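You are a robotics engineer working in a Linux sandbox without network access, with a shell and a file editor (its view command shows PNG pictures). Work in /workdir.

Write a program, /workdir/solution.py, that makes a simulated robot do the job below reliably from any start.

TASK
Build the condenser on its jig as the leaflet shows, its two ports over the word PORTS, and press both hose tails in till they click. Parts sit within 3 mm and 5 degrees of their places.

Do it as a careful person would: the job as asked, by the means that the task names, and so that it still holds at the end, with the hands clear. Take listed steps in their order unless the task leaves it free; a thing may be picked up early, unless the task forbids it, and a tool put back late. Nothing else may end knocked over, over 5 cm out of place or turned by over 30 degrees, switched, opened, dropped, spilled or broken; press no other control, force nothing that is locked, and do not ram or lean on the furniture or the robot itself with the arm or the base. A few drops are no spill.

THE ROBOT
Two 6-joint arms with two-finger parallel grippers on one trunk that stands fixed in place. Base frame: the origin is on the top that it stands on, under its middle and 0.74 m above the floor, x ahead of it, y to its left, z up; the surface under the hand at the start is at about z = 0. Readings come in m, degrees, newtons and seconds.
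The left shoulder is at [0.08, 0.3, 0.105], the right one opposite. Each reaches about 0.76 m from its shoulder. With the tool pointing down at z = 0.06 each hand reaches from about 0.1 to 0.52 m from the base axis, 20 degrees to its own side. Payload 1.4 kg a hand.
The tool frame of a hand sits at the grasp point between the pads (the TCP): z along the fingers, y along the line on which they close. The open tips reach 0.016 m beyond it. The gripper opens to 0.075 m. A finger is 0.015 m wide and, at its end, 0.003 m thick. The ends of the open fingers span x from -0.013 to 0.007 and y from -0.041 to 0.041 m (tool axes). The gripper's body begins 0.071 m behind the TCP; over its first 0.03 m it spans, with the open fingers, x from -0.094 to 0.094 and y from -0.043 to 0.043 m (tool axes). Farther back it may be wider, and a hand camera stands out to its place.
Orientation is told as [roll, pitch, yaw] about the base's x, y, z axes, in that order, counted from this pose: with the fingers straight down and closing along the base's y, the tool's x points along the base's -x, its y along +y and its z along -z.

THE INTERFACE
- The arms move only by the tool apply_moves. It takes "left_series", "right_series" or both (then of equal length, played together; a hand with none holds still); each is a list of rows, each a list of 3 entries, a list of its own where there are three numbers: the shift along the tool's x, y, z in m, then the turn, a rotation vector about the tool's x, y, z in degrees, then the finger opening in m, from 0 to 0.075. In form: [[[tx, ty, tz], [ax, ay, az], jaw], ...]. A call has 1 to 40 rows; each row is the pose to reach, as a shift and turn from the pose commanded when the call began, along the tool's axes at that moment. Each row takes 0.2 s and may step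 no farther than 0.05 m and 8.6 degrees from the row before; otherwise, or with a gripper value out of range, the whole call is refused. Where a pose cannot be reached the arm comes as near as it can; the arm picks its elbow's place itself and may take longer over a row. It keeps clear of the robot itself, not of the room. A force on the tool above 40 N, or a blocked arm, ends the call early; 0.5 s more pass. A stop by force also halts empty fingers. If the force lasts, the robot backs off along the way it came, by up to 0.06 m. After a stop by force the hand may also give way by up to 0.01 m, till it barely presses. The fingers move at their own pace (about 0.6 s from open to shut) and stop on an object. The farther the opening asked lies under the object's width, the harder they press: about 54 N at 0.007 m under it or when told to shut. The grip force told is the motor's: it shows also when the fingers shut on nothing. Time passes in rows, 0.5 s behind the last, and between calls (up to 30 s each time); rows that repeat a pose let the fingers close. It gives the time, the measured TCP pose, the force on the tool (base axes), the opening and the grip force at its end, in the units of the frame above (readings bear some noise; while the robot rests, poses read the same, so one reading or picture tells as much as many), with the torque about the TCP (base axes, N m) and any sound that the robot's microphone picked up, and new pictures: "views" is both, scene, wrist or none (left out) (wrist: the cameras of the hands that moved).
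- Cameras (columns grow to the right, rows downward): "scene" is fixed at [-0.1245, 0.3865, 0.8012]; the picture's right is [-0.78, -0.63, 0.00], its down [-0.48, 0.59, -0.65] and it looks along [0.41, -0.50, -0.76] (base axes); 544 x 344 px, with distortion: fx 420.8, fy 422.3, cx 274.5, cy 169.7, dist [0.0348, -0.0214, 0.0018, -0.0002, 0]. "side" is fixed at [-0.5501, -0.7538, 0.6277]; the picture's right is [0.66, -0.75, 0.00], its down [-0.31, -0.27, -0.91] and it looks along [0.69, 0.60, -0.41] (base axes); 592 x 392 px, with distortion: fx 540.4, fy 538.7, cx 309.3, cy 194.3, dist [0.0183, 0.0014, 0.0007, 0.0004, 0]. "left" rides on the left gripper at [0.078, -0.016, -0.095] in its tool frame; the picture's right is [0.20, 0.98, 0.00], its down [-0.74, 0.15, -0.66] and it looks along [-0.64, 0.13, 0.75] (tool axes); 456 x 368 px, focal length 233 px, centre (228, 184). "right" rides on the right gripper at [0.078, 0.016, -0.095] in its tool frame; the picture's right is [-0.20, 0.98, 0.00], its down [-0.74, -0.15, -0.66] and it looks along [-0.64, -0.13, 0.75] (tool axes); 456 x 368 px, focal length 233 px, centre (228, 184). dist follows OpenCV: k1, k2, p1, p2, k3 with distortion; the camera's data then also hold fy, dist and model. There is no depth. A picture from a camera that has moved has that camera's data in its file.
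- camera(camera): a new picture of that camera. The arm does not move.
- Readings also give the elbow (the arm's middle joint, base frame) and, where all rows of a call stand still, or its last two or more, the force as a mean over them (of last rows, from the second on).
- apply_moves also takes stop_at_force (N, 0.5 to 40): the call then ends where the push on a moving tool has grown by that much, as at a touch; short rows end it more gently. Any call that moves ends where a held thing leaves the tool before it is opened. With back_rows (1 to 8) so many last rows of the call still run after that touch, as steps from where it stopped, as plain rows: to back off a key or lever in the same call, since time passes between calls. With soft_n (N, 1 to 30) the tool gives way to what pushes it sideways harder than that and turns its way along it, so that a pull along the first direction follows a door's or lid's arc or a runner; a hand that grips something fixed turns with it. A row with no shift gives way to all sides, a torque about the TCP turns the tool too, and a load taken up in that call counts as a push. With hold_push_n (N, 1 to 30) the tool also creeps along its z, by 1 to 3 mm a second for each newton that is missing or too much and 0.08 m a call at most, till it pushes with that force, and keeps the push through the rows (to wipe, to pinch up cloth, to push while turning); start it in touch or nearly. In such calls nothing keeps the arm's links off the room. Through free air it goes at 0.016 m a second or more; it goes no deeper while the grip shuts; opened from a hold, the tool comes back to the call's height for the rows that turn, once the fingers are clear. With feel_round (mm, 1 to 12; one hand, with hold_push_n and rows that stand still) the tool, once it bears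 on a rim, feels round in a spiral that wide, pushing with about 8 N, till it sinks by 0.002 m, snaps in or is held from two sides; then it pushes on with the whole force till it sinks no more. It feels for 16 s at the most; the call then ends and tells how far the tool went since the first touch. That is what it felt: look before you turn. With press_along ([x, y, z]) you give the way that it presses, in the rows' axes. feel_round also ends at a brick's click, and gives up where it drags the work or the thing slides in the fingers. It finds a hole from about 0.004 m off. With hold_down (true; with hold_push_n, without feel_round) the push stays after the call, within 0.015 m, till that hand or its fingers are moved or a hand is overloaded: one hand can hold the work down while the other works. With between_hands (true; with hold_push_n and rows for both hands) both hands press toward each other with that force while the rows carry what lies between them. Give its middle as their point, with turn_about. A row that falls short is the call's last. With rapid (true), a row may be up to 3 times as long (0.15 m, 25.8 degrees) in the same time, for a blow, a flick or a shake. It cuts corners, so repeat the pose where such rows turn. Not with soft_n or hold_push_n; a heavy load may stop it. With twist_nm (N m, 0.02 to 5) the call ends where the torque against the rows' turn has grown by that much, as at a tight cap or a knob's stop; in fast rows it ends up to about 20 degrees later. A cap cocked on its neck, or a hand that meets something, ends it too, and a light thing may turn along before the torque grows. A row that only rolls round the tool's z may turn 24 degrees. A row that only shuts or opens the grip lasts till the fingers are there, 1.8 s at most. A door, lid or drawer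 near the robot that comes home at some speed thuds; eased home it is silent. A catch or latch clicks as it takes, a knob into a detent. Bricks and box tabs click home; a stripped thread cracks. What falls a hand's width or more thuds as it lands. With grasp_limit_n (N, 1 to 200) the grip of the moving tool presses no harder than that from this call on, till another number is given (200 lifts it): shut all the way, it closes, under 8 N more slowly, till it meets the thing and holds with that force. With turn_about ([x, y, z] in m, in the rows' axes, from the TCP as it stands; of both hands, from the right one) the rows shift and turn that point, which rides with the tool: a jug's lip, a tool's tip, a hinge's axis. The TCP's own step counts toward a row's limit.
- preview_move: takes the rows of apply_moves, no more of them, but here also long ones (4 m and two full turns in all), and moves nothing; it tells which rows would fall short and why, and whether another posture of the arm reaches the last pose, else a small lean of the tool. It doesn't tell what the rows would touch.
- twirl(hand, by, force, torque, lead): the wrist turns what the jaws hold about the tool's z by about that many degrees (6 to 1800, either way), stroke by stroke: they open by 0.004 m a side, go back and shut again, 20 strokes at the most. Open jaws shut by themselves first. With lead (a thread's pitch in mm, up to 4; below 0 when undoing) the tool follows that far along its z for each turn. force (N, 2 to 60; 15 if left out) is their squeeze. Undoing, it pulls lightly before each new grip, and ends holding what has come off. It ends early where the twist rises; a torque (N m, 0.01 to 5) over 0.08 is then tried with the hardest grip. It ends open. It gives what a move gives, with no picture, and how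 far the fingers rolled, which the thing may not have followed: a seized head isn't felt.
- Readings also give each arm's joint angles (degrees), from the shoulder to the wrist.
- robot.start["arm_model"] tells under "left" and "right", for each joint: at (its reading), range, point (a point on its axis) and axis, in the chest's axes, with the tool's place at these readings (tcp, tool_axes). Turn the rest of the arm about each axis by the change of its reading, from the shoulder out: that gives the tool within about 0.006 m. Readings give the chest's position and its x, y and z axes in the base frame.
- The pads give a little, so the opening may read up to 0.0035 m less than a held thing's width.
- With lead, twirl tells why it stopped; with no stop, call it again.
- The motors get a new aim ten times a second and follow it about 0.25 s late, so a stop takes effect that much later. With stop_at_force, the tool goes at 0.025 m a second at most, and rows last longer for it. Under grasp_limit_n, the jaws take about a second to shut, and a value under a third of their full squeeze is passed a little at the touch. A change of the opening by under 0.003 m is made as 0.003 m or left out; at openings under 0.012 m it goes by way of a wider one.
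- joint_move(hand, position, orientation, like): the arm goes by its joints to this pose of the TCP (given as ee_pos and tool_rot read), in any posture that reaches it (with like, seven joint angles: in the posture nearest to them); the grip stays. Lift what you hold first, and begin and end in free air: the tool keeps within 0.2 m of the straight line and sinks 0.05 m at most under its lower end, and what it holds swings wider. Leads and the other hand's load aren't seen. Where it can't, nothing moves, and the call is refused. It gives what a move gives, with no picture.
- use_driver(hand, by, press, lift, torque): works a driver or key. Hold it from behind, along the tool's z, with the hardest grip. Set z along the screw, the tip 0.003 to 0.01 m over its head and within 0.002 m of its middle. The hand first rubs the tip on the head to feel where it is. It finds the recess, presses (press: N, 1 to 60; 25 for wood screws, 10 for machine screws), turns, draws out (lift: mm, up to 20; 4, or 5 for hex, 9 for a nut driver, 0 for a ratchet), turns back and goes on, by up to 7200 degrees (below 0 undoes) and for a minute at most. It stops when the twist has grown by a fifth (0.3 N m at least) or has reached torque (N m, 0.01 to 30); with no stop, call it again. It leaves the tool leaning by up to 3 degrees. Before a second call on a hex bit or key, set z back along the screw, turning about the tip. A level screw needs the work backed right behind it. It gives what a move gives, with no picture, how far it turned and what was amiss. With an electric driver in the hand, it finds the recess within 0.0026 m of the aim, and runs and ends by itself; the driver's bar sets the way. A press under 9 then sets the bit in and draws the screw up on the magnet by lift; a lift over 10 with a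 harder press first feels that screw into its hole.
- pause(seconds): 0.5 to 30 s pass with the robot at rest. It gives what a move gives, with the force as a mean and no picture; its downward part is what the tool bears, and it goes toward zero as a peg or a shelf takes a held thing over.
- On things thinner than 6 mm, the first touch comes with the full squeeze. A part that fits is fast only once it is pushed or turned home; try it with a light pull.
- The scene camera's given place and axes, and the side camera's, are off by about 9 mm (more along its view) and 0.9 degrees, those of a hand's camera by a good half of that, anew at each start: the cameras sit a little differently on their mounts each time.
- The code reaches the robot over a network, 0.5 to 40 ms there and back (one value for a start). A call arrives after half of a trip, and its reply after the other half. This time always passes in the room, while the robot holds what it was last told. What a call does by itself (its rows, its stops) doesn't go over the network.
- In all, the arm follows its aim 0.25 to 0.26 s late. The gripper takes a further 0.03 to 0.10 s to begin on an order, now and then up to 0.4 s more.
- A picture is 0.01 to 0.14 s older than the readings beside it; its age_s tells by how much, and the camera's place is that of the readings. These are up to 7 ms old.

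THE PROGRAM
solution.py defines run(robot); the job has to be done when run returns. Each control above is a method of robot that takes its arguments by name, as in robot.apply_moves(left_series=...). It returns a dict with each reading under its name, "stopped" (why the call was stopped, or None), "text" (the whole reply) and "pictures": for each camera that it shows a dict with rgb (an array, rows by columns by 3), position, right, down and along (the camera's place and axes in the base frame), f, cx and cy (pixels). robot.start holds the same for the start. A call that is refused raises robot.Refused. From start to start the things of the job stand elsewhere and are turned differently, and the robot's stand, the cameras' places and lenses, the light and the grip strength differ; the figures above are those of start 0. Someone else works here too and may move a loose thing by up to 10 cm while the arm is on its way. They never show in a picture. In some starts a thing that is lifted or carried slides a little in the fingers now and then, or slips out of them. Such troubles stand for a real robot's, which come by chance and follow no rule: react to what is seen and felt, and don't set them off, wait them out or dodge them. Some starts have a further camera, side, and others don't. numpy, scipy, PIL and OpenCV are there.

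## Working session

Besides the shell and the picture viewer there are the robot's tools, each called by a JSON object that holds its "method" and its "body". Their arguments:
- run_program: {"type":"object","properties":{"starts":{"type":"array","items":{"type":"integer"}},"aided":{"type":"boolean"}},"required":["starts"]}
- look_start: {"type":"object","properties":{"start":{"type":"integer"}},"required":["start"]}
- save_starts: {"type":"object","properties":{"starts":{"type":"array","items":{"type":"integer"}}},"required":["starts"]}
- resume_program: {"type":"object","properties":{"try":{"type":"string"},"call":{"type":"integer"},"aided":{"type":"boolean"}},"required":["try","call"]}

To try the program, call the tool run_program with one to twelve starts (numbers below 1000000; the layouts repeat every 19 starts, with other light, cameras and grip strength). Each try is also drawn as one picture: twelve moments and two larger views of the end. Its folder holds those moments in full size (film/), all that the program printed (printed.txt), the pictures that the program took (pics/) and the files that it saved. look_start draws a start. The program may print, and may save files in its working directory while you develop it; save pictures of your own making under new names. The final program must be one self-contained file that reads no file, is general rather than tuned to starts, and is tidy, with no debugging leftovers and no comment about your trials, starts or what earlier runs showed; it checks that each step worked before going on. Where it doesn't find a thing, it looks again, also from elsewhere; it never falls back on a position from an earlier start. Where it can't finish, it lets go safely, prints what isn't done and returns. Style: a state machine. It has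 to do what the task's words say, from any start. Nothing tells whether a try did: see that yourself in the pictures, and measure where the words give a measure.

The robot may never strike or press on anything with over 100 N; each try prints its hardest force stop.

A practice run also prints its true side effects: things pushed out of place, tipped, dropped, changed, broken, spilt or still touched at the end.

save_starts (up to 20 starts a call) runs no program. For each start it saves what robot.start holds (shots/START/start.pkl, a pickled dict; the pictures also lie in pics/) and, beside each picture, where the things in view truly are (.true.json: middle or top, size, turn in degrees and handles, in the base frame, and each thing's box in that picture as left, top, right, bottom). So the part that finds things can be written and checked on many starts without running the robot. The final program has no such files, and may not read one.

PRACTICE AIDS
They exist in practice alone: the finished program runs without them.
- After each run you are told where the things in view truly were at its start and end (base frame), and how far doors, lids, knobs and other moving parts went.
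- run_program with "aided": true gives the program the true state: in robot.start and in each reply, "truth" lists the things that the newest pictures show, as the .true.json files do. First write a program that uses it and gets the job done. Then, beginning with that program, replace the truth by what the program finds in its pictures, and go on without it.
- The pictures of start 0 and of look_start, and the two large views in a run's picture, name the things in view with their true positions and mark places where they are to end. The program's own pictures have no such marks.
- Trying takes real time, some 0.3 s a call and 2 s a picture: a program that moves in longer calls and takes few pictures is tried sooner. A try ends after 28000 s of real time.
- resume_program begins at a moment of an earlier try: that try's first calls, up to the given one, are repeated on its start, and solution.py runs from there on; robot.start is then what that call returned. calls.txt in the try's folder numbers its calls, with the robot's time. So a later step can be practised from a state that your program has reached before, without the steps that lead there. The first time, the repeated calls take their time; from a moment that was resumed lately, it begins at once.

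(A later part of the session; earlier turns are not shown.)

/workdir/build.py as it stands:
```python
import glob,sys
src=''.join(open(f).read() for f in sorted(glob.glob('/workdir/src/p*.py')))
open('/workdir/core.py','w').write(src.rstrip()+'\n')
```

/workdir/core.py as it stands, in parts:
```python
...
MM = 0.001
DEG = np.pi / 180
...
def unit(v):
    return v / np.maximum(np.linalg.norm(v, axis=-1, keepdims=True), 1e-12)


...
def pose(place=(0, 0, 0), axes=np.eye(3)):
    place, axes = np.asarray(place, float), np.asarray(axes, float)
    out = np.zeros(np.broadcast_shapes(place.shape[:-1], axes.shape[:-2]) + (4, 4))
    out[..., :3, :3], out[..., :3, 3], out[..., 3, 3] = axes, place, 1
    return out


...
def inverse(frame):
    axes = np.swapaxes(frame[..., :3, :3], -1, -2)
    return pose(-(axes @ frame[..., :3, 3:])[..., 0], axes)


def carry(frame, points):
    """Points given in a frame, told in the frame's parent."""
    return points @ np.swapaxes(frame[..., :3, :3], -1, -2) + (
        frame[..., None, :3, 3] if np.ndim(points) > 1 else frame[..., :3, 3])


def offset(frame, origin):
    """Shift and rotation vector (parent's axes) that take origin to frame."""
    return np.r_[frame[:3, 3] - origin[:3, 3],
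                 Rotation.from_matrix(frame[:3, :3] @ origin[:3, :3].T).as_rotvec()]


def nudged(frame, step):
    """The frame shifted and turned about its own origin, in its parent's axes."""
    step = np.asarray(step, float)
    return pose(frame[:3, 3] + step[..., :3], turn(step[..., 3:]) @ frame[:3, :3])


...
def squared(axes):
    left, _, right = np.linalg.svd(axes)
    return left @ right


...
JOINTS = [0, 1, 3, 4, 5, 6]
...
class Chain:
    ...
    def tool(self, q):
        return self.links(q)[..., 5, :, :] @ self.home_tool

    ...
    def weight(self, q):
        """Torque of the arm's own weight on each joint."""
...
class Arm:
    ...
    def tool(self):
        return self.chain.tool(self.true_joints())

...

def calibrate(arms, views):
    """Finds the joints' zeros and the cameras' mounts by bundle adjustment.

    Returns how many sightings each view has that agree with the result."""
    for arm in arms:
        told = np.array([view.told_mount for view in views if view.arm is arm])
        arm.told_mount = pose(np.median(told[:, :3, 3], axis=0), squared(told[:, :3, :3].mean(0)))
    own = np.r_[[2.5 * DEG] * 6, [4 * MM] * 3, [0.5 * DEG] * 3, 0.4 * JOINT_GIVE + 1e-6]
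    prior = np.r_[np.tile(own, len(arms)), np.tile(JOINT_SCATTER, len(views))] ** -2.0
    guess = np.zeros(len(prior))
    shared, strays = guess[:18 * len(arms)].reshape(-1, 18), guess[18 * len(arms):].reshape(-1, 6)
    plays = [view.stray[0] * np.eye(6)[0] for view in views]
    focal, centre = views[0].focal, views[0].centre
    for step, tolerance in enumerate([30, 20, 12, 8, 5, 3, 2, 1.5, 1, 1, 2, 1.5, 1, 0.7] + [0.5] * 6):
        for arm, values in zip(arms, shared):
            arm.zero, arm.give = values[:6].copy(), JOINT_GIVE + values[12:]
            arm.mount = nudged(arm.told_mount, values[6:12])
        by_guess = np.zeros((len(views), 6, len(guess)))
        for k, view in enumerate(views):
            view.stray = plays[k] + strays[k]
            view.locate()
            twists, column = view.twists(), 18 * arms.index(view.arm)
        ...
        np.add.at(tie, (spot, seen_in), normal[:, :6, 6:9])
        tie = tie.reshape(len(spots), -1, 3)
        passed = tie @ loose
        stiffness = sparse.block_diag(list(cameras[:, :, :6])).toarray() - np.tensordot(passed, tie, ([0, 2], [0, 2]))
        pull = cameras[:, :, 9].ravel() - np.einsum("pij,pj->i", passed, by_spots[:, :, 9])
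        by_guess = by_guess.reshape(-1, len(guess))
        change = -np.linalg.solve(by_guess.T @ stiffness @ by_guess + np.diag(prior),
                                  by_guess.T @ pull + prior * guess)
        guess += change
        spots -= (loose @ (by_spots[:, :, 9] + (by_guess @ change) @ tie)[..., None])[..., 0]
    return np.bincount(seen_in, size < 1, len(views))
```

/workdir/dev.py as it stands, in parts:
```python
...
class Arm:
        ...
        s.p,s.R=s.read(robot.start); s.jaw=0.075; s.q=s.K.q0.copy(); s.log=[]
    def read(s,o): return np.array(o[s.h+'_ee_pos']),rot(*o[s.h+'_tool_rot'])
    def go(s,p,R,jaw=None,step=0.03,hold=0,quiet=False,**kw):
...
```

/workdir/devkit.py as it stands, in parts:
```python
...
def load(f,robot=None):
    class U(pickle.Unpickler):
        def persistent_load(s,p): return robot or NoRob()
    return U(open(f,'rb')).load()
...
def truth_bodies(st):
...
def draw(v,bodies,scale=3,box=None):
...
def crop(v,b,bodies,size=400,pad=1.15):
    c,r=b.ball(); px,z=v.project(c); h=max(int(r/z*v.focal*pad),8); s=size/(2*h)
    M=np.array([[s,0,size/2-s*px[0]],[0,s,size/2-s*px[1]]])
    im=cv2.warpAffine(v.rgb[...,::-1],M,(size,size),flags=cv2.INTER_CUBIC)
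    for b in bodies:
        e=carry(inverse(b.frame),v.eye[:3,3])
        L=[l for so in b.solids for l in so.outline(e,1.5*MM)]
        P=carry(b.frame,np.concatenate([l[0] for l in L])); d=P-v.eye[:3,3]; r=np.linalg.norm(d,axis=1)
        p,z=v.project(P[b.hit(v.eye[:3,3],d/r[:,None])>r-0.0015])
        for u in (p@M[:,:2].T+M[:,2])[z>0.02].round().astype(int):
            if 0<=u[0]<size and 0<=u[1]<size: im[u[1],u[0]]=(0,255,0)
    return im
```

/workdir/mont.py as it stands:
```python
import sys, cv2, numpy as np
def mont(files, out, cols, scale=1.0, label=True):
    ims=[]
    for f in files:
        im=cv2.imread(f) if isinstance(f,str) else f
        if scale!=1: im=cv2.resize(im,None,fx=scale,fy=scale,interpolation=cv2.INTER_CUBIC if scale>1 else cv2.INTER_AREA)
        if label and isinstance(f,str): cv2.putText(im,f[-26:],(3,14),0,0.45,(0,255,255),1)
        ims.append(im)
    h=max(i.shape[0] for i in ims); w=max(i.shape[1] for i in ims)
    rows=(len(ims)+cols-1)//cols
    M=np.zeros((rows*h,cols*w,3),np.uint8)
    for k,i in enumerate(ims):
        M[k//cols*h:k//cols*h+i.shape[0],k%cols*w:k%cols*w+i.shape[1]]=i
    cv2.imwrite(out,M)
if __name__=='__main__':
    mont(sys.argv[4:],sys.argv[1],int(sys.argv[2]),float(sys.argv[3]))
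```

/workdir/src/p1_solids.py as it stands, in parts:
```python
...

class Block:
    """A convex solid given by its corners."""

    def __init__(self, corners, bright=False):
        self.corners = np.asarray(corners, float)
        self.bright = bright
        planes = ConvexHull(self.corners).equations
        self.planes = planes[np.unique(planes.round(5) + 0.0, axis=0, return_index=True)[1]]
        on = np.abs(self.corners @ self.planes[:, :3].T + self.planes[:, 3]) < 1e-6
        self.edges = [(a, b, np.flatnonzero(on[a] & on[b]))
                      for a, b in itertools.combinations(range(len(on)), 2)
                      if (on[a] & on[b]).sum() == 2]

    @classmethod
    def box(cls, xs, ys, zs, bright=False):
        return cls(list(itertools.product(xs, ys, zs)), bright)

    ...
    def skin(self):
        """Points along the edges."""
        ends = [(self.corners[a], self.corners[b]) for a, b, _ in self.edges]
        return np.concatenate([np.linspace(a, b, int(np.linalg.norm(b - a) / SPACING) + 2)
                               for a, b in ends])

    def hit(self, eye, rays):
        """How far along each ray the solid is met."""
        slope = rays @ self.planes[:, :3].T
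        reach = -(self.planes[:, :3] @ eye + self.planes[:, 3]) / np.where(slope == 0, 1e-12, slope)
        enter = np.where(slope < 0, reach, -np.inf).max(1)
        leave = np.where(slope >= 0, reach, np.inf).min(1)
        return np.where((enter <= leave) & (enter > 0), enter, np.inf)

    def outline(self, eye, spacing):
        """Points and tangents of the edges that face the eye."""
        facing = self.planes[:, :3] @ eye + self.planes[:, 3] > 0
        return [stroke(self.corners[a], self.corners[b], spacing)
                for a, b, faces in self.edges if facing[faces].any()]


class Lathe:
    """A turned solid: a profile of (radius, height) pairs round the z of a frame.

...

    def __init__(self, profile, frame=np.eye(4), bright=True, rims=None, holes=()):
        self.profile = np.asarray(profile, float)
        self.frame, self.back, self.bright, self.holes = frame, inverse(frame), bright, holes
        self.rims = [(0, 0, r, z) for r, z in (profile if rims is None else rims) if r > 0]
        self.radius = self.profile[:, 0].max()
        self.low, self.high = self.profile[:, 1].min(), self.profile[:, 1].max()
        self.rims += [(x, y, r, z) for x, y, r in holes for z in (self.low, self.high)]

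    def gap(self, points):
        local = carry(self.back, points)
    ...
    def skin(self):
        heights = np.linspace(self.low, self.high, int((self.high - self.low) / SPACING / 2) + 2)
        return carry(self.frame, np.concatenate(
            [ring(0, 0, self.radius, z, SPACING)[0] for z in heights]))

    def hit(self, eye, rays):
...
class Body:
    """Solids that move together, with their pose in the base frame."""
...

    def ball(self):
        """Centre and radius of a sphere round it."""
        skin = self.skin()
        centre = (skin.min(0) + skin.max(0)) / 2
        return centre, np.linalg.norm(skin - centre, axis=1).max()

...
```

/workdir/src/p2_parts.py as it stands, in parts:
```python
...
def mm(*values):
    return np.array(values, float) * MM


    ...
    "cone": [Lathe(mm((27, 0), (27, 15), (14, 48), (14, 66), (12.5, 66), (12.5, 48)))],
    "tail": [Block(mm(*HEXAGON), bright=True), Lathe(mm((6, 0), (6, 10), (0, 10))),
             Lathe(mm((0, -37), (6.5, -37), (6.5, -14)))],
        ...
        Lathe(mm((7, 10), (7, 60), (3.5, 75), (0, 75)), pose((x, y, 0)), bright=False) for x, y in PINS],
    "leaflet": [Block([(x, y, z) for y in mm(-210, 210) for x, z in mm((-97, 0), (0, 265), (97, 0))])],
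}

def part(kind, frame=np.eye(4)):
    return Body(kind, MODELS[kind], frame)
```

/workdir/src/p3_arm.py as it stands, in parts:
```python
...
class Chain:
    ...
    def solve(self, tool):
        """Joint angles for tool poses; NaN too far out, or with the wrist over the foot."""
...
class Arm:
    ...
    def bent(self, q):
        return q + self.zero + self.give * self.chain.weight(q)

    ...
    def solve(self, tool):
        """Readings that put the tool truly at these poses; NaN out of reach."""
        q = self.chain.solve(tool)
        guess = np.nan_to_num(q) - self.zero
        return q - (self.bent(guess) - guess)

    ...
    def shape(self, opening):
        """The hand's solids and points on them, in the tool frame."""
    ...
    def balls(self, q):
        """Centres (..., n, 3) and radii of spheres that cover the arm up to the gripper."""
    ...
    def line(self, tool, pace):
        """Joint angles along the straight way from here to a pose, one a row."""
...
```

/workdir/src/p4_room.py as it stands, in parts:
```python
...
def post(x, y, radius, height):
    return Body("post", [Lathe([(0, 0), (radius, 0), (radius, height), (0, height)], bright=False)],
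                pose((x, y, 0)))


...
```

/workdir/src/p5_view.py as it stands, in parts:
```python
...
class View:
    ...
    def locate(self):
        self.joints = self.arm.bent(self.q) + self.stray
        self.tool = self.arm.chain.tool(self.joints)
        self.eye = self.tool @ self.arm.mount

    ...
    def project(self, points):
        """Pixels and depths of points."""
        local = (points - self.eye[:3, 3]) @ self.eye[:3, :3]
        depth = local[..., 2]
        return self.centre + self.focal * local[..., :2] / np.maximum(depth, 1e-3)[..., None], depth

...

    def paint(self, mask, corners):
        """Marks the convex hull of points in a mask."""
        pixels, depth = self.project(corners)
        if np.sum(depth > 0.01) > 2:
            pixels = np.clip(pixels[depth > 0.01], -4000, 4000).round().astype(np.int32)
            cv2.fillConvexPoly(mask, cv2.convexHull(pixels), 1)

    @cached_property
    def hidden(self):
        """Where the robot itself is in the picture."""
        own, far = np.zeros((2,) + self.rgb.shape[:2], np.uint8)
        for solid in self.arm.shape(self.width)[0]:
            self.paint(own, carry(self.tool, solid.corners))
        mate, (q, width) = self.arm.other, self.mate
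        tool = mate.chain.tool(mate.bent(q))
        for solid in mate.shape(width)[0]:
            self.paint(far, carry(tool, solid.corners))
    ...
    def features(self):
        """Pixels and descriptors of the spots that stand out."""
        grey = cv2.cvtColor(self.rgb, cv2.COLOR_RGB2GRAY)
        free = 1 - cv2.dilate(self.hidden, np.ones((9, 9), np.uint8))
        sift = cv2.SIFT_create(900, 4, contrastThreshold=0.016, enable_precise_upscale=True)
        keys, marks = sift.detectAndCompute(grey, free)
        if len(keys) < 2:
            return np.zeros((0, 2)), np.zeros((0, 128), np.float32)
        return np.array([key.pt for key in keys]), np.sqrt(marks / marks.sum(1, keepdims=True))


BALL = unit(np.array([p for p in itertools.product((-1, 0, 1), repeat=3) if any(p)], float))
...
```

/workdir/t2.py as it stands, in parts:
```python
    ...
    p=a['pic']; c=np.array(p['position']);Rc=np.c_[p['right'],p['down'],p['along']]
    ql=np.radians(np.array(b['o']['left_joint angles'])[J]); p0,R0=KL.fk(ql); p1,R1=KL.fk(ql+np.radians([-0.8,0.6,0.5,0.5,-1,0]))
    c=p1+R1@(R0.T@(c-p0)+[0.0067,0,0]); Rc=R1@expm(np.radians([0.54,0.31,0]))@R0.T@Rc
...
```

View /workdir/v/a.png

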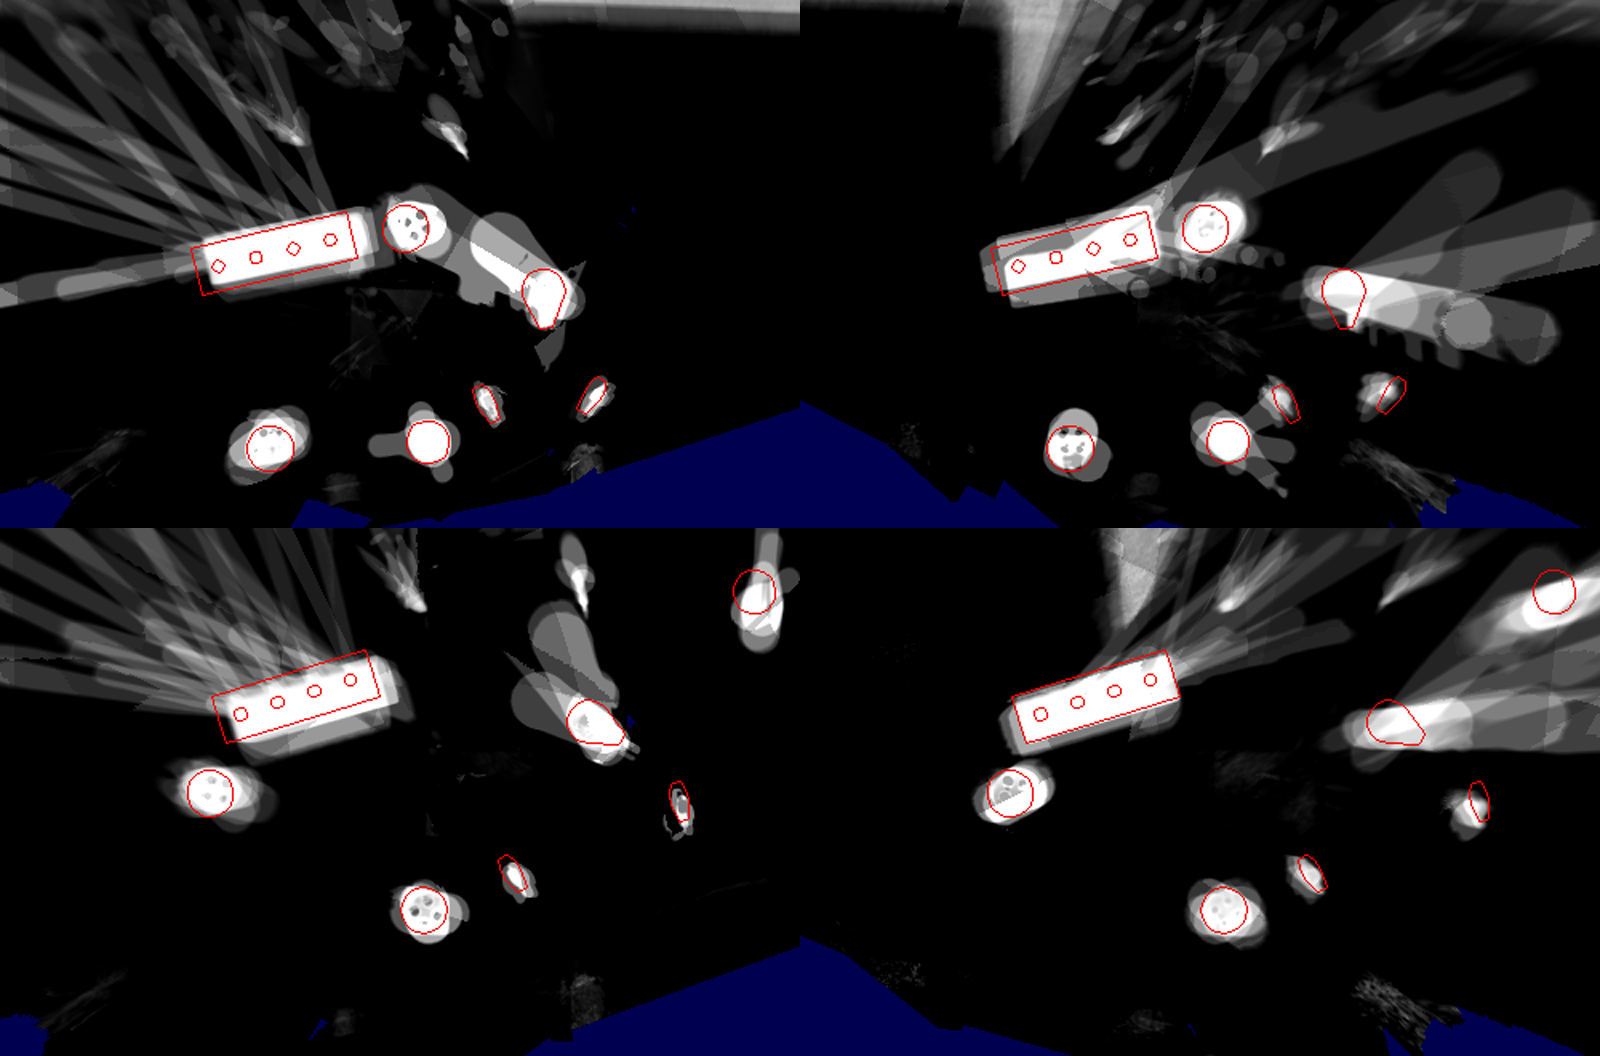

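```bash
cd /workdir && sed -i "s/for t in (\['o'\],\['o','g'\],.*): r,e=run(t)/for t in (['o','g'],['o','g','l']): r,e=run(t)/" fitm.py && time python3 fitm.py runs/005_start1/rec.pkl; python3 - <<'E'
from devkit import *
arms,views=load('runs/007_start0/cal.pkl')
v=views[0]; print(v.focal,v.centre,v.rgb.shape); print(arms[0].chain.points,arms[0].chain.axes,arms[0].chain.home_tool)
for a in arms: print(a.told_mount*1000)
print(np.array([offset(v.told_mount,v.arm.told_mount)*np.r_[[1000]*3,[57.3]*3] for v in views]))
E
```

```text
right ['o', 'g'] cost 178 rms mm [0.65 1.08 0.9 ] deg [0.16 0.12 0.14]
    base [-8.1  0.1 10.2] [-0.24  0.76  0.18] cam [ 3.8 -1.8  2.6] [ 0.23  0.19 -1.  ] sc -0.0053
     o [ 0.18 -0.14 -0.96 -2.49 -0.1  -1.01]
     g [0.   0.07 0.19 0.09 0.52 0.12]
right ['o', 'g', 'l'] cost 158 rms mm [0.7  1.08 0.95] deg [0.13 0.11 0.15]
    base [-9.8 -0.9  3. ] [-0.23  0.7   0.18] cam [ 1.7 -2.1  3.4] [ 0.22  0.03 -1.  ] sc 0.0129
     o [ 0.18  1.83 -3.81 -1.25 -0.1  -1.02]
     g [-0.   -0.48  0.73 -0.45  0.12  0.6 ]
     l [-0.13  2.99 -0.97 -0.84 -0.39  0.03]
left ['o', 'g'] cost 144 rms mm [1.11 0.75 0.87] deg [0.09 0.11 0.15]
    base [ 4.7 -6.7  7.1] [0.01 0.3  0.4 ] cam [ 6.5 -0.6 -0. ] [0.54 0.32 1.53] sc -0.0047
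     o [-0.41  0.04  0.2   0.7  -0.98 -1.54]
     g [-0.    0.06  0.07  0.18  0.54  0.26]
left ['o', 'g', 'l'] cost 139 rms mm [1.1  0.74 0.83] deg [0.08 0.11 0.15]
    base [ 4.  -6.   6.8] [-0.05  0.22  0.39] cam [ 6.4 -0.6  0.6] [0.53 0.2  1.52] sc -0.0028
     o [-0.39  0.54  0.06  0.85 -0.97 -1.53]
     g [ 0.   -0.    0.07  0.15  0.12  0.39]
     l [-0.16  0.28 -0.08 -0.18 -0.37  0.04]
232.6 [227.5 183.5] (368, 456, 3)
[[ 0.06 -0.3   0.06]
 [ 0.08 -0.3   0.1 ]
 [ 0.19 -0.3   0.34]
 [ 0.44 -0.3   0.36]
 [ 0.48 -0.3   0.29]
 [ 0.44 -0.3   0.25]] [[ 0.    0.    1.  ]
 [-0.01  1.    0.  ]
 [-0.01  1.    0.  ]
 [-0.01  1.    0.  ]
 [-1.   -0.01  0.02]
 [-0.02  0.01 -1.  ]] [[-1.    0.   -0.02  0.4 ]
 [ 0.    1.    0.01 -0.3 ]
 [ 0.02  0.01 -1.    0.12]
 [ 0.    0.    0.    1.  ]]
[[-203.26 -738.81 -642.53   77.64]
 [ 979.13 -153.22 -133.56   15.89]
 [   0.23 -656.27  754.53  -95.46]
 [   0.      0.      0.   1000.  ]]
[[ 202.37 -738.2  -643.51   77.87]
 [ 979.31  152.57  132.95  -15.94]
 [   0.04 -657.1   753.81  -93.94]
 [   0.      0.      0.   1000.  ]]
[[-0.19  0.95 -0.2   0.02 -0.03 -0.  ]
 [ 1.08  0.58 -0.13 -0.06 -0.08  0.03]
 [ 0.73  0.81  0.5  -0.06 -0.04 -0.06]
 [-0.32  0.07 -0.36  0.05  0.04  0.04]
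 [-0.4  -0.   -0.07  0.02  0.03  0.  ]
 [-0.22 -0.54  0.14 -0.03 -0.03  0.02]
 [ 0.63  0.07 -0.13 -0.07 -0.04  0.03]
 [ 0.12 -0.76  0.26  0.01  0.06 -0.01]
 [ 0.36 -0.94  0.07 -0.05  0.08  0.01]
 [ 0.66 -0.27  0.13  0.04  0.   -0.01]
 [-0.52  0.   -0.09  0.08  0.   -0.03]
 [-0.12 -0.43  0.22  0.05  0.   -0.02]
 [-0.07  0.77  0.02  0.05  0.07  0.01]
 [-1.28 -0.02 -0.29  0.01  0.04 -0.03]
 [-0.83  0.23 -0.58 -0.06  0.1  -0.05]
 [ 0.82  0.45 -0.09  0.06 -0.04  0.04]
 [ 0.82  0.07 -0.02  0.01 -0.05  0.04]
 [ 0.54 -0.2   0.02  0.   -0.06  0.01]
 [-0.56  0.21  0.04 -0.07  0.04 -0.03]
 [ 0.9  -1.36 -0.35 -0.01 -0.    0.03]
 [-0.01 -0.93  0.04  0.   -0.02 -0.01]
 [-0.76 -0.58 -0.09 -0.04  0.   -0.03]
 [ 0.01  0.02  0.39 -0.01 -0.01  0.01]
 [ 0.47 -0.37  0.41  0.08 -0.07  0.  ]]
real	0m14.508s
user	0m14.569s
sys	0m0.163s
```

```bash
cd /workdir && cat > t7.py <<'E'
from devkit import *
arms,views,log=load('runs/007_start0/survey.pkl')
L=[o for n,kw,o in log if kw.get('views')]
E=[]
for v,o in zip(views,L):
    a=v.arm; h=a.side
    Tr=pose(o[h+'_ee_pos'],Rotation.from_euler('xyz',o[h+'_tool_rot'],degrees=True).as_matrix()@np.diag([-1.,1,-1]))
    Tj=a.chain.tool(np.array(o[h+'_joint angles'])[JOINTS]*DEG)
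    Tc=a.chain.tool(v.q)@v.told_mount
    E.append((h,Tr,Tj,Tc))
k=np.r_[[1000]*3,[57.3]*3]
for h in('right','left'):
    e=[x for x in E if x[0]==h]
    M=np.mean([inverse(x[2])@x[3] for x in e],0); M[:3,:3]=squared(M[:3,:3])
    print('read-joint',np.std([offset(x[1],x[2]) for x in e],0)*k)
    print('cam-joint',np.std([offset(x[3],x[2]@M) for x in e],0)*k)
    print('cam-read',np.std([offset(x[3],x[1]@M) for x in e],0)*k)
print(L[3]['text'])
import core,re
src=open('core.py').read().replace("[0.5] * 6","[0.5] * 40").replace("        guess += change\n","        guess += change\n        if step%4==0: print(step,np.degrees(guess[[0,18]]),np.median(size),weight@size**2,np.sqrt(np.diag(np.linalg.inv(by_guess.T @ stiffness @ by_guess + np.diag(prior))))[[0,18]]/DEG)\n")
exec(src[src.index('def calibrate'):])
calibrate(arms,views)
E
python3 t7.py
```

```text
read-joint [0.14 0.17 0.17 0.05 0.05 0.04]
cam-joint [0.36 0.36 0.3  0.03 0.04 0.04]
cam-read [0.3  0.37 0.22 0.03 0.03 0.03]
read-joint [0.12 0.22 0.26 0.05 0.04 0.04]
cam-joint [0.33 0.4  0.23 0.04 0.04 0.04]
cam-read [0.26 0.49 0.15 0.03 0.03 0.03]
time_s: 37.5
left_ee_pos: [0.3792, 0.3, 0.2376]
left_tool_rot: [-0.3, -29.4, 0.2]
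left_force: [0.8, -0.5, 1.4]
left_mean force: [0.12, -0.37, 0.4]
left_wrist_torque: [0.01, -0.01, -0.03]
left_grip_width: 0.0
left_finger_force: 38.9
left_joint angles: [-0.1, -2.7, 0.0, 83.2, 70.1, 89.8, 0.1]
left_elbow: [0.068, 0.2999, 0.369]
right_ee_pos: [0.1862, -0.048, 0.1866]
right_tool_rot: [13.4, -32.1, 72.9]
right_force: [0.9, 0.4, 0.2]
right_mean force: [0.33, -0.56, -0.36]
right_wrist_torque: [0.01, -0.01, 0.01]
right_grip_width: 0.0
right_finger_force: 42.0
right_joint angles: [52.5, -12.0, 0.0, 104.3, 61.7, 66.6, -18.8]
right_elbow: [0.0389, -0.3281, 0.363]
right joints allow a turn about the tool's z of: [150.0, -100.0]
chest position: [-0.0001, 0.0001, 0.1049]
chest axes: [[1.0, 0.0, 0.0], [0.0, 1.0, 0.0], [0.0, 0.0, 1.0]]
0 [-1.47 -0.12] 12.889484041165176 557.9368696293672 [0.87 0.85]
4 [-1.39  1.81] 4.277450806487034 947.3211077054689 [0.33 0.32]
8 [-1.49  1.73] 3.7311376973141233 1267.006279511809 [0.15 0.14]
12 [-1.55  1.74] 1.0803301798065463 1352.617994532969 [0.11 0.11]
16 [-1.59  1.73] 0.5781333481973858 1363.606966830465 [0.09 0.08]
20 [-1.61  1.74] 0.4895268573137441 1303.9163016686746 [0.08 0.08]
24 [-1.61  1.75] 0.4826917668421555 1295.2079051757732 [0.08 0.08]
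28 [-1.62  1.75] 0.47268713627846554 1289.5559301319154 [0.08 0.08]
32 [-1.62  1.75] 0.46966941332187295 1287.7531305197508 [0.08 0.08]
36 [-1.62  1.75] 0.46849446374719217 1286.5539357444923 [0.08 0.08]
40 [-1.62  1.75] 0.4682047801099742 1285.3891181767856 [0.08 0.08]
44 [-1.62  1.75] 0.46744554338572797 1285.0946641819696 [0.08 0.08]
48 [-1.62  1.75] 0.4674088038883863 1284.8398539173354 [0.08 0.08]
52 [-1.62  1.75] 0.467641140761608 1284.6493459405929 [0.08 0.08]
```

```bash
cd /workdir && cat > t7.py <<'E'
from devkit import *
import core,re
src=open('core.py').read().replace("[0.5] * 6","[0.5] * 20").replace("    return np.bincount(seen_in, size < 1, len(views))","    print(np.median(size),np.mean(size<1),np.log(1+4*size**2).sum(),len(size)); return spots[np.bincount(spot,size<1)>=4]")
exec(src[src.index('def calibrate'):])
for sc in (1,3,15):
    JOINT_SCATTER=core.JOINT_SCATTER*sc
    arms,views,log=load('runs/007_start0/survey.pkl')
    X=calibrate(arms,views)
    for a in arms: print(np.degrees(a.zero),offset(a.mount,a.told_mount)*np.r_[[1000]*3,[57.3]*3],np.degrees(a.give))
    print(np.degrees([v.stray for v in views]).std(0))
    L=X[(X[:,0]<0.6)&(X[:,0]>0.43)&(abs(X[:,1])<0.25)&(X[:,2]>0.01)&(X[:,2]<0.28)]
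    for _ in range(5):
        c=np.linalg.lstsq(np.c_[np.ones(len(L)),L[:,1:]],L[:,0],rcond=None)[0]; r=L[:,0]-np.c_[np.ones(len(L)),L[:,1:]]@c; L=L[abs(r)<2.5*r.std()]
    print('leaflet',c*1000,r.std()*1000,len(L),L.min(0)*1000,L.max(0)*1000,'wall',np.median(X[X[:,0]>0.62,0]))
print(np.c_[np.degrees([v.stray for v in views]),np.degrees([v.q for v in views]).round()])
E
python3 t7.py
```

```text
0.468406801970159 0.598443579766537 7644.200850187752 2570
[-1.62 -0.08 -0.23  0.76  0.88  0.05] [-7.23 -3.23  7.24 -0.3   0.45  0.08] [0.   0.08 0.06 0.13 0.69 0.1 ]
[ 1.75 -0.52 -0.28 -4.09 -1.24 -1.85] [ 5.13 -0.13 -9.27  0.26 -0.35  0.06] [0.   0.09 0.06 0.15 1.05 0.1 ]
[0.16 0.04 0.04 0.04 0.06 0.04]
leaflet [460.6   38.94 588.4 ] 0.6205446219037857 105 [ 460.6  -240.28   12.08] [597.78 147.54 231.74] wall 0.7222596658679064
0.4176108574000184 0.6345864661654136 7235.636139772419 2660
[-1.44 -0.1  -0.11  0.63  0.97  0.07] [-8.02 -2.79  7.71 -0.23  0.48  0.06] [0.   0.08 0.05 0.16 0.68 0.1 ]
[ 1.45 -0.77 -0.42 -3.77 -1.13 -1.74] [ 5.6   0.1  -7.87  0.17 -0.32  0.04] [0.   0.11 0.05 0.14 0.6  0.1 ]
[0.57 0.1  0.08 0.12 0.35 0.12]
leaflet [460.2   34.98 589.57] 0.6266784339853372 123 [ 460.86 -236.62   12.4 ] [597.14 152.67 231.86] wall 0.7188131400936817
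0.4271168189554989 0.6363306744017404 7729.574934045055 2758
[-1.13 -0.19  0.2   0.27  1.37  0.19] [-8.   -2.15  5.51 -0.19  0.47  0.04] [0.   0.08 0.05 0.16 0.63 0.1 ]
[ 1.52 -0.6  -0.8  -3.31 -1.   -1.47] [ 5.7   0.5  -8.13  0.16 -0.4   0.02] [0.   0.08 0.05 0.15 0.61 0.1 ]
[0.61 0.26 0.28 0.4  0.43 0.25]
leaflet [459.7   35.4  586.75] 0.6607406496157331 129 [ 460.97 -238.45   13.88] [590.69 152.74 228.64] wall 0.7220219591416074
[[  -0.16    0.04    0.52   -0.     -0.04   -0.28   97.    -47.    118.     80.    108.    105.  ]
 [   0.21   -0.27    0.23   -0.11   -0.08    0.12   29.     30.     45.     82.     46.    111.  ]
 [   0.31    0.33   -0.52   -0.01   -0.16    0.15  -22.    -13.    126.     13.     42.    109.  ]
 [   0.1     0.42    0.04   -0.08    0.42    0.17   53.    -12.    104.     62.     67.    -19.  ]
 [   0.27   -0.12   -0.1     0.19    0.41    0.17   30.     21.     61.     72.     68.    -54.  ]
 [  -0.02    0.22    0.12   -0.26    0.44    0.02   46.     27.     48.     73.     76.    -57.  ]
 [  -0.44   -0.18   -0.06    0.11   -0.26   -0.02   23.     15.     88.     82.    134.   -103.  ]
 [  -0.02    0.15   -0.36    0.41    0.53   -0.23   28.    -15.    117.     30.     72.    -98.  ]
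 [   0.24   -0.05    0.3    -0.5     0.15   -0.11   24.    -60.    116.     80.    100.    -88.  ]
 [  -0.12   -0.58    0.05    0.35   -0.      0.13   13.    -60.    131.     85.    136.    -88.  ]
 [   0.15    0.17    0.1    -0.22   -0.62    0.19  -40.    -13.    103.     83.     72.    -85.  ]
 [  -0.64   -0.16   -0.29    0.17   -0.53   -0.27  -21.     16.     47.     85.     85.    -69.  ]
 [   0.45   -0.04   -0.17   -0.52   -0.44    0.35   97.    -47.    118.     80.    108.    105.  ]
 [  -0.      0.25   -0.03   -0.43   -0.14   -0.15   29.     31.     44.     83.     45.    111.  ]
 [  -0.1     0.24   -0.19    0.42   -0.14   -0.67  -22.    -13.    126.     13.     42.    109.  ]
 [   0.26    0.34   -0.08   -0.8    -0.3     0.39   52.    -12.    104.     62.     67.    -19.  ]
 [   0.35   -0.2     0.44   -0.55   -0.28   -0.06   30.     22.     60.     73.     68.    -54.  ]
 [   0.1     0.22   -0.39   -0.02   -0.15   -0.05   46.     27.     47.     73.     75.    -57.  ]
 [   0.56   -0.32    0.06    0.83    0.04    0.38   23.     15.     87.     82.    133.   -103.  ]
 [   0.38   -0.28    0.56   -0.29    0.42    0.07   28.    -15.    117.     30.     72.    -97.  ]
 [  -2.52   -0.4     0.06   -0.47    1.43    0.06   39.    -59.    115.     82.    109.    -78.  ]
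 [   0.8    -0.09   -0.25    0.61   -0.45    0.13   12.    -60.    132.     84.    136.    -90.  ]
 [   0.3    -0.13    0.19    0.26    0.07   -0.33  -39.    -13.    103.     83.     72.    -85.  ]
 [  -0.05    0.3    -0.34    0.37   -0.21   -0.37  -21.     16.     48.     85.     85.    -69.  ]]
```

```bash
cd /workdir && python3 - <<'E'
p='src/p1_solids.py'; s=open(p).read()
a=s.index("    def ball(self):")
s=s[:a]+'''    def hit(self, eye, rays):
        eye, rays = carry(inverse(self.frame), eye), rays @ self.frame[:3, :3]
        nearest = np.full(len(rays), np.inf)
        for solid in self.solids:
            centre, radius = solid.ball
            near = np.flatnonzero((rays @ (centre - eye)) ** 2 > np.sum((centre - eye) ** 2) - radius ** 2)
            if len(near):
                nearest[near] = np.minimum(nearest[near], solid.hit(eye, rays[near]))
        return nearest

    def outline(self, eye, spacing):
        eye = carry(inverse(self.frame), eye)
        lines = [line for solid in self.solids for line in solid.outline(eye, spacing)]
        points, tangents = map(np.concatenate, zip(*lines))
        return carry(self.frame, points), tangents @ self.frame[:3, :3].T

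'''
s=s.replace('''class Block:
    """A convex solid given by its corners."""

    def __init__(self, corners, bright=False):
        self.corners = np.asarray(corners, float)
        self.bright = bright
''','''def ball_round(points):
    centre = (points.min(0) + points.max(0)) / 2
    return centre, np.linalg.norm(points - centre, axis=1).max() + 1 * MM


class Block:
    """A convex solid given by its corners."""

    def __init__(self, corners):
        self.corners = np.asarray(corners, float)
        self.ball = ball_round(self.corners)
''').replace('''    def box(cls, xs, ys, zs, bright=False):
        return cls(list(itertools.product(xs, ys, zs)), bright)''','''    def box(cls, xs, ys, zs):
        return cls(list(itertools.product(xs, ys, zs)))''')
s=s.replace("frame=np.eye(4), bright=True, rims=None","frame=np.eye(4), rims=None").replace("self.frame, self.back, self.bright, self.holes = frame, inverse(frame), bright, holes","self.frame, self.back, self.holes = frame, inverse(frame), holes")
s=s.replace("for z in (self.low, self.high)]\n","for z in (self.low, self.high)]\n        self.ball = ball_round(self.skin)\n")
open(p,'w').write(s)
for p in ('src/p2_parts.py','src/p4_room.py'):
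    s=open(p).read(); s=s.replace(", bright=True","").replace(", bright=False",""); open(p,'w').write(s)
p='src/p2_parts.py'; s=open(p).read()
s=s.replace("mm((-97, 0), (0, 265), (97, 0))","mm((-97, 0), (56, 265), (97, 0))").replace("\n\ndef part(",'COLOURED = ("tube", "collar", "jacket", "cone", "tail", "board")\n\n\ndef part(')
open(p,'w').write(s)

p='src/p5_view.py'; s=open(p).read()
a=s.index("    @cached_property\n    def hidden"); b=s.index("    @cached_property\n    def features")
s=s[:a]+'''    def robot(self):
        """Both hands, and spheres that cover the other arm and its camera."""
        mate, (q, width) = self.arm.other, self.mate
        tool = mate.chain.tool(mate.bent(q))
        centres, radii = mate.balls(q)
        stalk = np.linspace(centres[-1], carry(tool, mate.mount[:3, 3]), 12)
        return ([Body("hand", self.arm.shape(self.width)[0], self.tool), Body("hand", mate.shape(width)[0], tool)],
                np.r_[centres, stalk], np.r_[radii, [0.009] * 11, 0.02])

    def robot_hit(self, rays):
        """How far along each ray the robot is met."""
        hands, centres, radii = self.robot()
        eye = self.eye[:3, 3]
        along = rays @ (centres - eye).T
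        chord = along ** 2 - np.sum((centres - eye) ** 2, 1) + radii ** 2
        reach = np.where((chord > 0) & (along > 0), along - np.sqrt(np.abs(chord)), np.inf)
        return np.min([reach.min(1)] + [hand.hit(eye, rays) for hand in hands], axis=0)

    @cached_property
    def hidden(self):
        """Where the robot itself is in the picture."""
        hands, centres, radii = self.robot()
        mask = np.zeros(self.rgb.shape[:2], np.uint8)
        for hand in hands:
            for solid in hand.solids:
                self.paint(mask, carry(hand.frame, solid.corners))
        for centre, radius in zip(centres, radii):
            self.paint(mask, centre + radius * BALL)
        return cv2.dilate(mask, np.ones((5, 5), np.uint8))

    def within(self, pixels, depth, border=2):
        corner = np.array(self.rgb.shape[1::-1]) - 1 - border
        return (depth > 0.03) & np.all((pixels >= border) & (pixels <= corner), axis=-1)

    @cached_property
    def colours(self):
        """Two channels: the logarithm of the brightness, and how much warmer than the table."""
        rgb = cv2.GaussianBlur(self.rgb.astype(np.float32), (0, 0), 0.6)
        total = rgb.sum(2) + 45
        warmth = (rgb[..., 0] - rgb[..., 2]) / total
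        pixels, depth = self.project(TABLE)
        column, row = pixels[self.within(pixels, depth)].round().astype(int).T
        table = warmth[row, column][self.hidden[row, column] == 0]
        return np.dstack([np.log(total), warmth - (np.percentile(table, 35) if len(table) > 20 else 0.03)])

    @cached_property
    def slopes(self):
        """Slopes of both channels to the right, then downward."""
        scaled = self.colours * np.array([1, 3], np.float32)
        return np.dstack([cv2.Scharr(scaled, cv2.CV_32F, *way, scale=1 / 32) for way in ((1, 0), (0, 1))])

'''+s[b:]
s=s.replace("BALL = ","TABLE = np.array(list(itertools.product(np.arange(0.04, 0.5, 0.02), np.arange(-0.55, 0.55, 0.02), [0])))\nBALL = ")
s=s.replace("np.ones((9, 9), np.uint8))\n        sift","np.ones((11, 11), np.uint8))\n        sift")
open(p,'w').write(s)
E
cat > src/p6_fit.py <<'E'

# --------------------------------------------------------- fitting outlines

STRAY = np.array([0.15, 0.12, 0.12, 0.12, 0.12, 0.12]) * DEG


def sampled(image, pixels):
    return cv2.remap(image, pixels.astype(np.float32), None, cv2.INTER_LINEAR, borderMode=cv2.BORDER_REPLICATE)


def visible_outline(view, body, scene):
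    """Points of a body's outline that a view can show, their pixels and normals,
    and on which side of each the colour should be warmer."""
    eye = view.eye[:3, 3]
    points, tangents = body.outline(eye, 2.5 * np.linalg.norm(body.place - eye) / view.focal)
    pixels, depth = view.project(points)
    along = view.project(points + 0.1 * MM * tangents)[0] - pixels
    keep = view.within(pixels, depth, 3) & (np.linalg.norm(along, axis=1) > 0.03 * MM * view.focal / np.abs(depth))
    points, pixels, normals = points[keep], pixels[keep], unit(along[keep]) @ [[0, 1], [-1, 0]]
    if len(points) == 0:
        return points, pixels, normals, np.zeros(0)
    rays = view.rays(pixels + np.array([0, -1.5, 1.5])[:, None, None] * normals).reshape(-1, 3)
    others = [other for other in scene if other is not body]
    hits = np.array([thing.hit(eye, rays) for thing in [body] + others] + [view.robot_hit(rays)])
    hits = hits.reshape(len(hits), 3, -1)
    distance = np.linalg.norm(points - eye, axis=1)
    keep = (hits[0, 0] > distance - 1.2 * MM) & (hits[1:, 0].min(0) > distance - 0.5 * MM)
    keep &= hits[1:, 1:].min((0, 1)) > np.minimum(hits[0, 1:].min(0), distance) - 4 * MM
    keep &= points[:, 2] > -1 * MM
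    warm = np.array([thing.kind in COLOURED for thing in [body] + others] + [False])
    warm = (warm[hits.argmin(0)] & np.isfinite(hits.min(0))).astype(float)
    return points[keep], pixels[keep], normals[keep], (warm[2] - warm[1])[keep]


def edges_near(view, pixels, normals, warmer, reach):
    """The clearest edges along each normal: how far off (pixels), and how clear (0 to 1)."""
    steps = np.arange(-reach - 1, reach + 1.1, 0.5)
    slopes = sampled(view.slopes, pixels[:, None] + steps[:, None] * normals[:, None])
    across = slopes[..., :2] * normals[:, None, :1] + slopes[..., 2:] * normals[:, None, 1:]
    power = np.sum(across ** 2, -1)
    size = np.sqrt(power)
    clear = power / (power + 0.035 ** 2) * (power / (np.sum(slopes ** 2, -1) + 1e-9)) ** 2
    agrees = np.clip(0.55 + across[..., 1] * warmer[:, None] / 0.08, 0.25, 1)
    clear *= np.where(warmer[:, None] != 0, agrees, 0.7)
    before, here, after = size[:, :-2], size[:, 1:-1], size[:, 2:]
    clear = clear[:, 1:-1] * ((here >= before) & (here > after))
    offsets = steps[1:-1] + 0.25 * np.clip((after - before) / np.maximum(2 * here - before - after, 1e-9), -1, 1)
    best = np.argsort(-clear, axis=1)[:, :5]
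    return np.take_along_axis(offsets, best, 1), np.take_along_axis(clear, best, 1)


def freedom(shift, tilt, axes=np.eye(3)):
    """Columns that span how far a body may be shifted and turned along some axes."""
    return np.kron(np.eye(2), axes) * np.r_[np.broadcast_to(shift, 3), np.broadcast_to(tilt, 3)]


def about(twists, lever):
    """The same twists, told at a point that lies a lever away."""
    return np.r_[twists[:3] + np.cross(twists[3:].T, lever).T, twists[3:]]


class Fit:
    """Moves loose bodies, and each view a little, till the outlines lie on edges.

    loose maps bodies to their freedom; marks are bodies that are known and steady
    the views; scene is all that may hide something; a body in riders moves with
    the hand of the view that it maps to."""

    def __init__(self, views, loose, marks=(), scene=(), riders=None, stray=1.0):
        self.views, self.loose, self.riders = views, loose, riders or {}
        self.bodies = list(loose) + list(marks)
        self.scene = self.bodies + [body for body in scene if body not in self.bodies]
        self.stray = stray * STRAY
        self.moved = np.zeros(6 * (len(loose) + len(views)))

    def sight(self, reach):
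        """Finds the edges near all outlines, and how each unknown moves the outlines."""
        found = []
        for v, view in enumerate(self.views):
            for b, body in enumerate(self.bodies):
                points, pixels, normals, warmer = visible_outline(view, body, self.scene)
                if len(points) < 4:
                    continue
                sight = points - view.eye[:3, 3]
                depth = sight @ view.eye[:3, 2]
                slant = np.sum(normals * (pixels - view.centre), 1) / view.focal
                push = np.c_[normals, -slant] @ view.eye[:3, :3].T * (view.focal / depth)[:, None]
                moves = [(len(self.loose) + v, view.eye[:3, 3], -view.twists() * self.stray)]
                if body in self.loose:
                    moves.append((b, body.place, self.loose[body]))
                if body in self.riders:
                    rider = self.riders[body]
                    moves.append((len(self.loose) + self.views.index(rider), rider.eye[:3, 3],
                                  rider.twists() * self.stray))
                slope = np.zeros((len(points), len(self.moved)), np.float32)
                for block, pivot, twists in moves:
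                    slope[:, 6 * block:6 * block + 6] += np.c_[push, np.cross(points - pivot, push)] @ twists
                found.append((slope, *edges_near(view, pixels, normals, warmer, reach),
                              np.tile([b, v], (len(points), 1))))
        found.append((np.zeros((0, len(self.moved))), np.zeros((0, 5)), np.zeros((0, 5)), np.zeros((0, 2), int)))
        self.slope, self.offsets, self.clear, self.source = map(np.concatenate, zip(*found))
        self.step = np.zeros(len(self.moved))

    def likeness(self, shifts, blur):
        misses = self.offsets - shifts[..., None]
        return misses, self.clear * np.exp(-0.5 * (misses / blur) ** 2)

    def search(self, unknowns, reach, blur=1.2):
        """Tries many values of some unknowns and keeps the best."""
        rows = np.flatnonzero(np.abs(self.slope[:, unknowns]).max(1, initial=0) > 0.2)
        rows = rows[::len(rows) // 500 + 1]
        if len(rows) == 0:
            return
        grid = np.arange(-reach - 2, reach + 2.1, 0.5)
        table = (self.clear[rows, None] * np.exp(-0.5 * ((self.offsets[rows, None] - grid[:, None]) / blur) ** 2)).max(2)
        table[:, [0, -1]] = 0
        chance = np.random.default_rng(0)
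        best = self.step[None, unknowns]
        base = self.slope[rows] @ self.step - self.slope[rows][:, unknowns] @ best[0]
        for spread in (1.2, 0.4, 0.2, 0.1):
            tries = np.r_[best, best[chance.integers(len(best), size=1200)]
                          + spread * chance.normal(size=(1200, best.shape[1]))]
            index = np.clip((base + tries @ self.slope[rows][:, unknowns].T - grid[0]) * 2 + 0.5, 0, len(grid) - 1)
            score = table[np.arange(len(rows)), index.astype(int)].sum(1)
            score -= 0.004 * len(rows) * np.sum((self.moved[unknowns] + tries) ** 2, 1)
            best = tries[np.argsort(-score)[:20]]
        self.step[unknowns] = best[0]

    def refine(self, blurs):
        for blur in blurs:
            misses, like = self.likeness(self.slope @ self.step, blur)
            share = like / (like.sum(1, keepdims=True) + 0.15)
            weight = 0.3 / max(blur, 0.5) ** 2
            stiffness = weight * (self.slope.T * share.sum(1)) @ self.slope + np.eye(len(self.step))
            self.step += np.linalg.solve(stiffness, weight * (share * misses).sum(1) @ self.slope - self.moved - self.step)
        self.doubt = np.linalg.inv(stiffness)
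        self.hits = self.likeness(self.slope @ self.step, 0.7)[1].max(1)
        steps = self.step.reshape(-1, 6)
        for (body, twists), step in zip(self.loose.items(), steps):
            body.frame = nudged(body.frame, twists @ step)
        for view, step in zip(self.views, steps[len(self.loose):]):
            before = inverse(view.tool)
            view.stray = view.stray + self.stray * step
            view.locate()
            for body in [body for body, rider in self.riders.items() if rider is view]:
                body.frame = view.tool @ before @ body.frame
        self.moved += self.step

    def run(self, reach=10):
        self.sight(reach)
        for b in range(len(self.loose)):
            self.search(np.arange(6 * b, 6 * b + 6), reach)
        self.refine([1.5, 1.2, 1, 1, 0.8, 0.8])
        self.sight(3)
        self.refine([1, 0.8, 0.7, 0.6, 0.5, 0.5, 0.5])
        return self

    def support(self, body, view=None):
        """The share of a body's outline that lies on edges, and the number of its points."""
        rows = self.source[:, 0] == self.bodies.index(body)
        if view is not None:
            rows &= self.source[:, 1] == self.views.index(view)
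        return self.hits[rows].sum() / max(rows.sum(), 1), rows.sum()

E
python3 - <<'E'
p='/workdir/devkit.py'; s=open(p).read()
s=s.replace("c,r=b.ball();","c,r=ball_round(b.skin());")
open(p,'w').write(s)
E
python3 build.py; cat > t8.py <<'E'
from devkit import *
from mont import mont
for st in map(int,sys.argv[1:]):
    arms,views=load(f'runs/007_start{st}/cal.pkl')
    B=truth_bodies(st); T=[b.frame.copy() for b in B]
    for b,t0 in zip(B,T):
        if b.kind=='leaflet': continue
        t=time.time()
        f=Fit(views,{b:freedom([8*MM,8*MM,3*MM],[0,0,3*DEG])},scene=B,stray=0.01).run(14)
        print(b.kind,t0[:3,3],offset(b.frame,t0)[[0,1,2,5]]*[1000,1000,1000,57.3],np.round(f.support(b),2),round(time.time()-t,1))
    mont([draw(views[k],B,2) for k in (0,3,8,13)],'v/a.png',2,1)
E
python3 t8.py 3 0
```

```text
tube [0.43 0.14 0.02] [ 2.61 -9.56 -3.12 -0.  ] [  0.42 658.  ] 0.5
tube [0.44 0.09 0.02] [ 0.8  -8.47 -3.73 -0.  ] [  0.43 640.  ] 0.2
tube [0.46 0.05 0.02] [-0.09 -9.05 -2.87 -0.  ] [  0.4 749. ] 0.3
tube [0.47 0.   0.02] [-0.04 -9.2  -4.4   0.  ] [  0.48 668.  ] 0.2
collar [ 0.18 -0.09  0.  ] [-2.55 -2.24  0.84 -0.81] [   0.36 1444.  ] 0.3
collar [0.33 0.18 0.  ] [ 3.62 -6.58 -2.1  -1.29] [   0.35 1306.  ] 0.3
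jacket [ 0.42 -0.3   0.  ] [-7.73 -6.63 -4.32 -1.2 ] [   0.42 1154.  ] 0.4
cone [ 0.58 -0.5   0.  ] [-14.   -10.39  -2.56   0.  ] [  0.32 667.  ] 0.2
tail [ 0.24 -0.2   0.01] [-7.51 -4.82  1.5   0.25] [  0.35 454.  ] 0.3
tail [ 0.33 -0.41  0.01] [-12.44  -4.56  -0.27  -0.29] [  0.25 338.  ] 0.2
board [0.45 0.07 0.  ] [-1.02 -8.55 -3.35 -1.01] [  0.65 981.  ] 0.4
tube [0.33 0.17 0.02] [ 11.9  -10.56   0.88   0.  ] [  0.38 438.  ] 0.4
tube [0.34 0.12 0.02] [11.04 -9.7   0.07 -0.  ] [  0.37 488.  ] 0.3
tube [0.35 0.07 0.02] [ 9.69 -9.9  -0.34 -0.  ] [  0.36 515.  ] 0.3
tube [0.36 0.03 0.02] [  8.53 -10.53  -0.69   0.  ] [  0.39 704.  ] 0.2
collar [ 0.37 -0.07  0.  ] [ 4.47 -9.47 -3.75 -4.27] [   0.34 1013.  ] 0.4
collar [0.1 0.1 0. ] [ 9.45 -0.62  3.02 -2.6 ] [   0.31 1188.  ] 0.2
jacket [ 0.3  -0.24  0.  ] [-1.48 -8.01  0.12 -1.63] [   0.38 1374.  ] 0.4
cone [ 0.11 -0.1   0.  ] [ 3.45 -0.76  0.74  0.  ] [  0.29 808.  ] 0.2
tail [ 0.17 -0.16  0.01] [ 0.49 -4.84 -1.76 -2.21] [  0.29 441.  ] 0.2
tail [ 0.18 -0.31  0.01] [-5.14 -3.4  -0.28 -2.35] [  0.24 490.  ] 0.2
board [0.34 0.1  0.  ] [  8.58 -10.24  -0.4   -1.76] [   0.48 1236.  ] 0.3
```

```bash
cd /workdir && cat > t9.py <<'E'
from devkit import *
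from mont import mont
out=[]
for st in (0,3):
  arms,views=load(f'runs/007_start{st}/cal.pkl')
  for y0 in (0.3,-0.3):
    xs=np.arange(0.16,-0.06,-0.001); ys=np.arange(y0+0.11,y0-0.11,-0.001)
    G=np.stack(np.meshgrid(xs,ys,[0.002],indexing='ij'),-1)[:,:,0]
    c=[]
    for k,v in enumerate(views):
        px,z=v.project(G); ok=v.within(px,z)
        im=sampled(v.rgb[...,::-1].copy(),px)*ok[...,None]
        s=(ok&(sampled(v.hidden,px)==0)).mean()/np.linalg.norm(v.eye[:3,3]-[0.06,y0,0])*v.eye[2,3]
        im=np.clip(im*1.6,0,255).astype(np.uint8)
        cv2.line(im,(110,0),(110,220),(0,255,0)); cv2.line(im,(0,100),(220,100),(0,255,0)); cv2.putText(im,f'{st} {y0} v{k}',(2,14),0,0.5,(0,255,255))
        c.append((s,k,im))
    out+=[x[2] for x in sorted(c,key=lambda x:-x[0])[:5]]
mont(out,'v/a.png',5,1.5)
E
python3 t9.py
```

```text
(no output)
```

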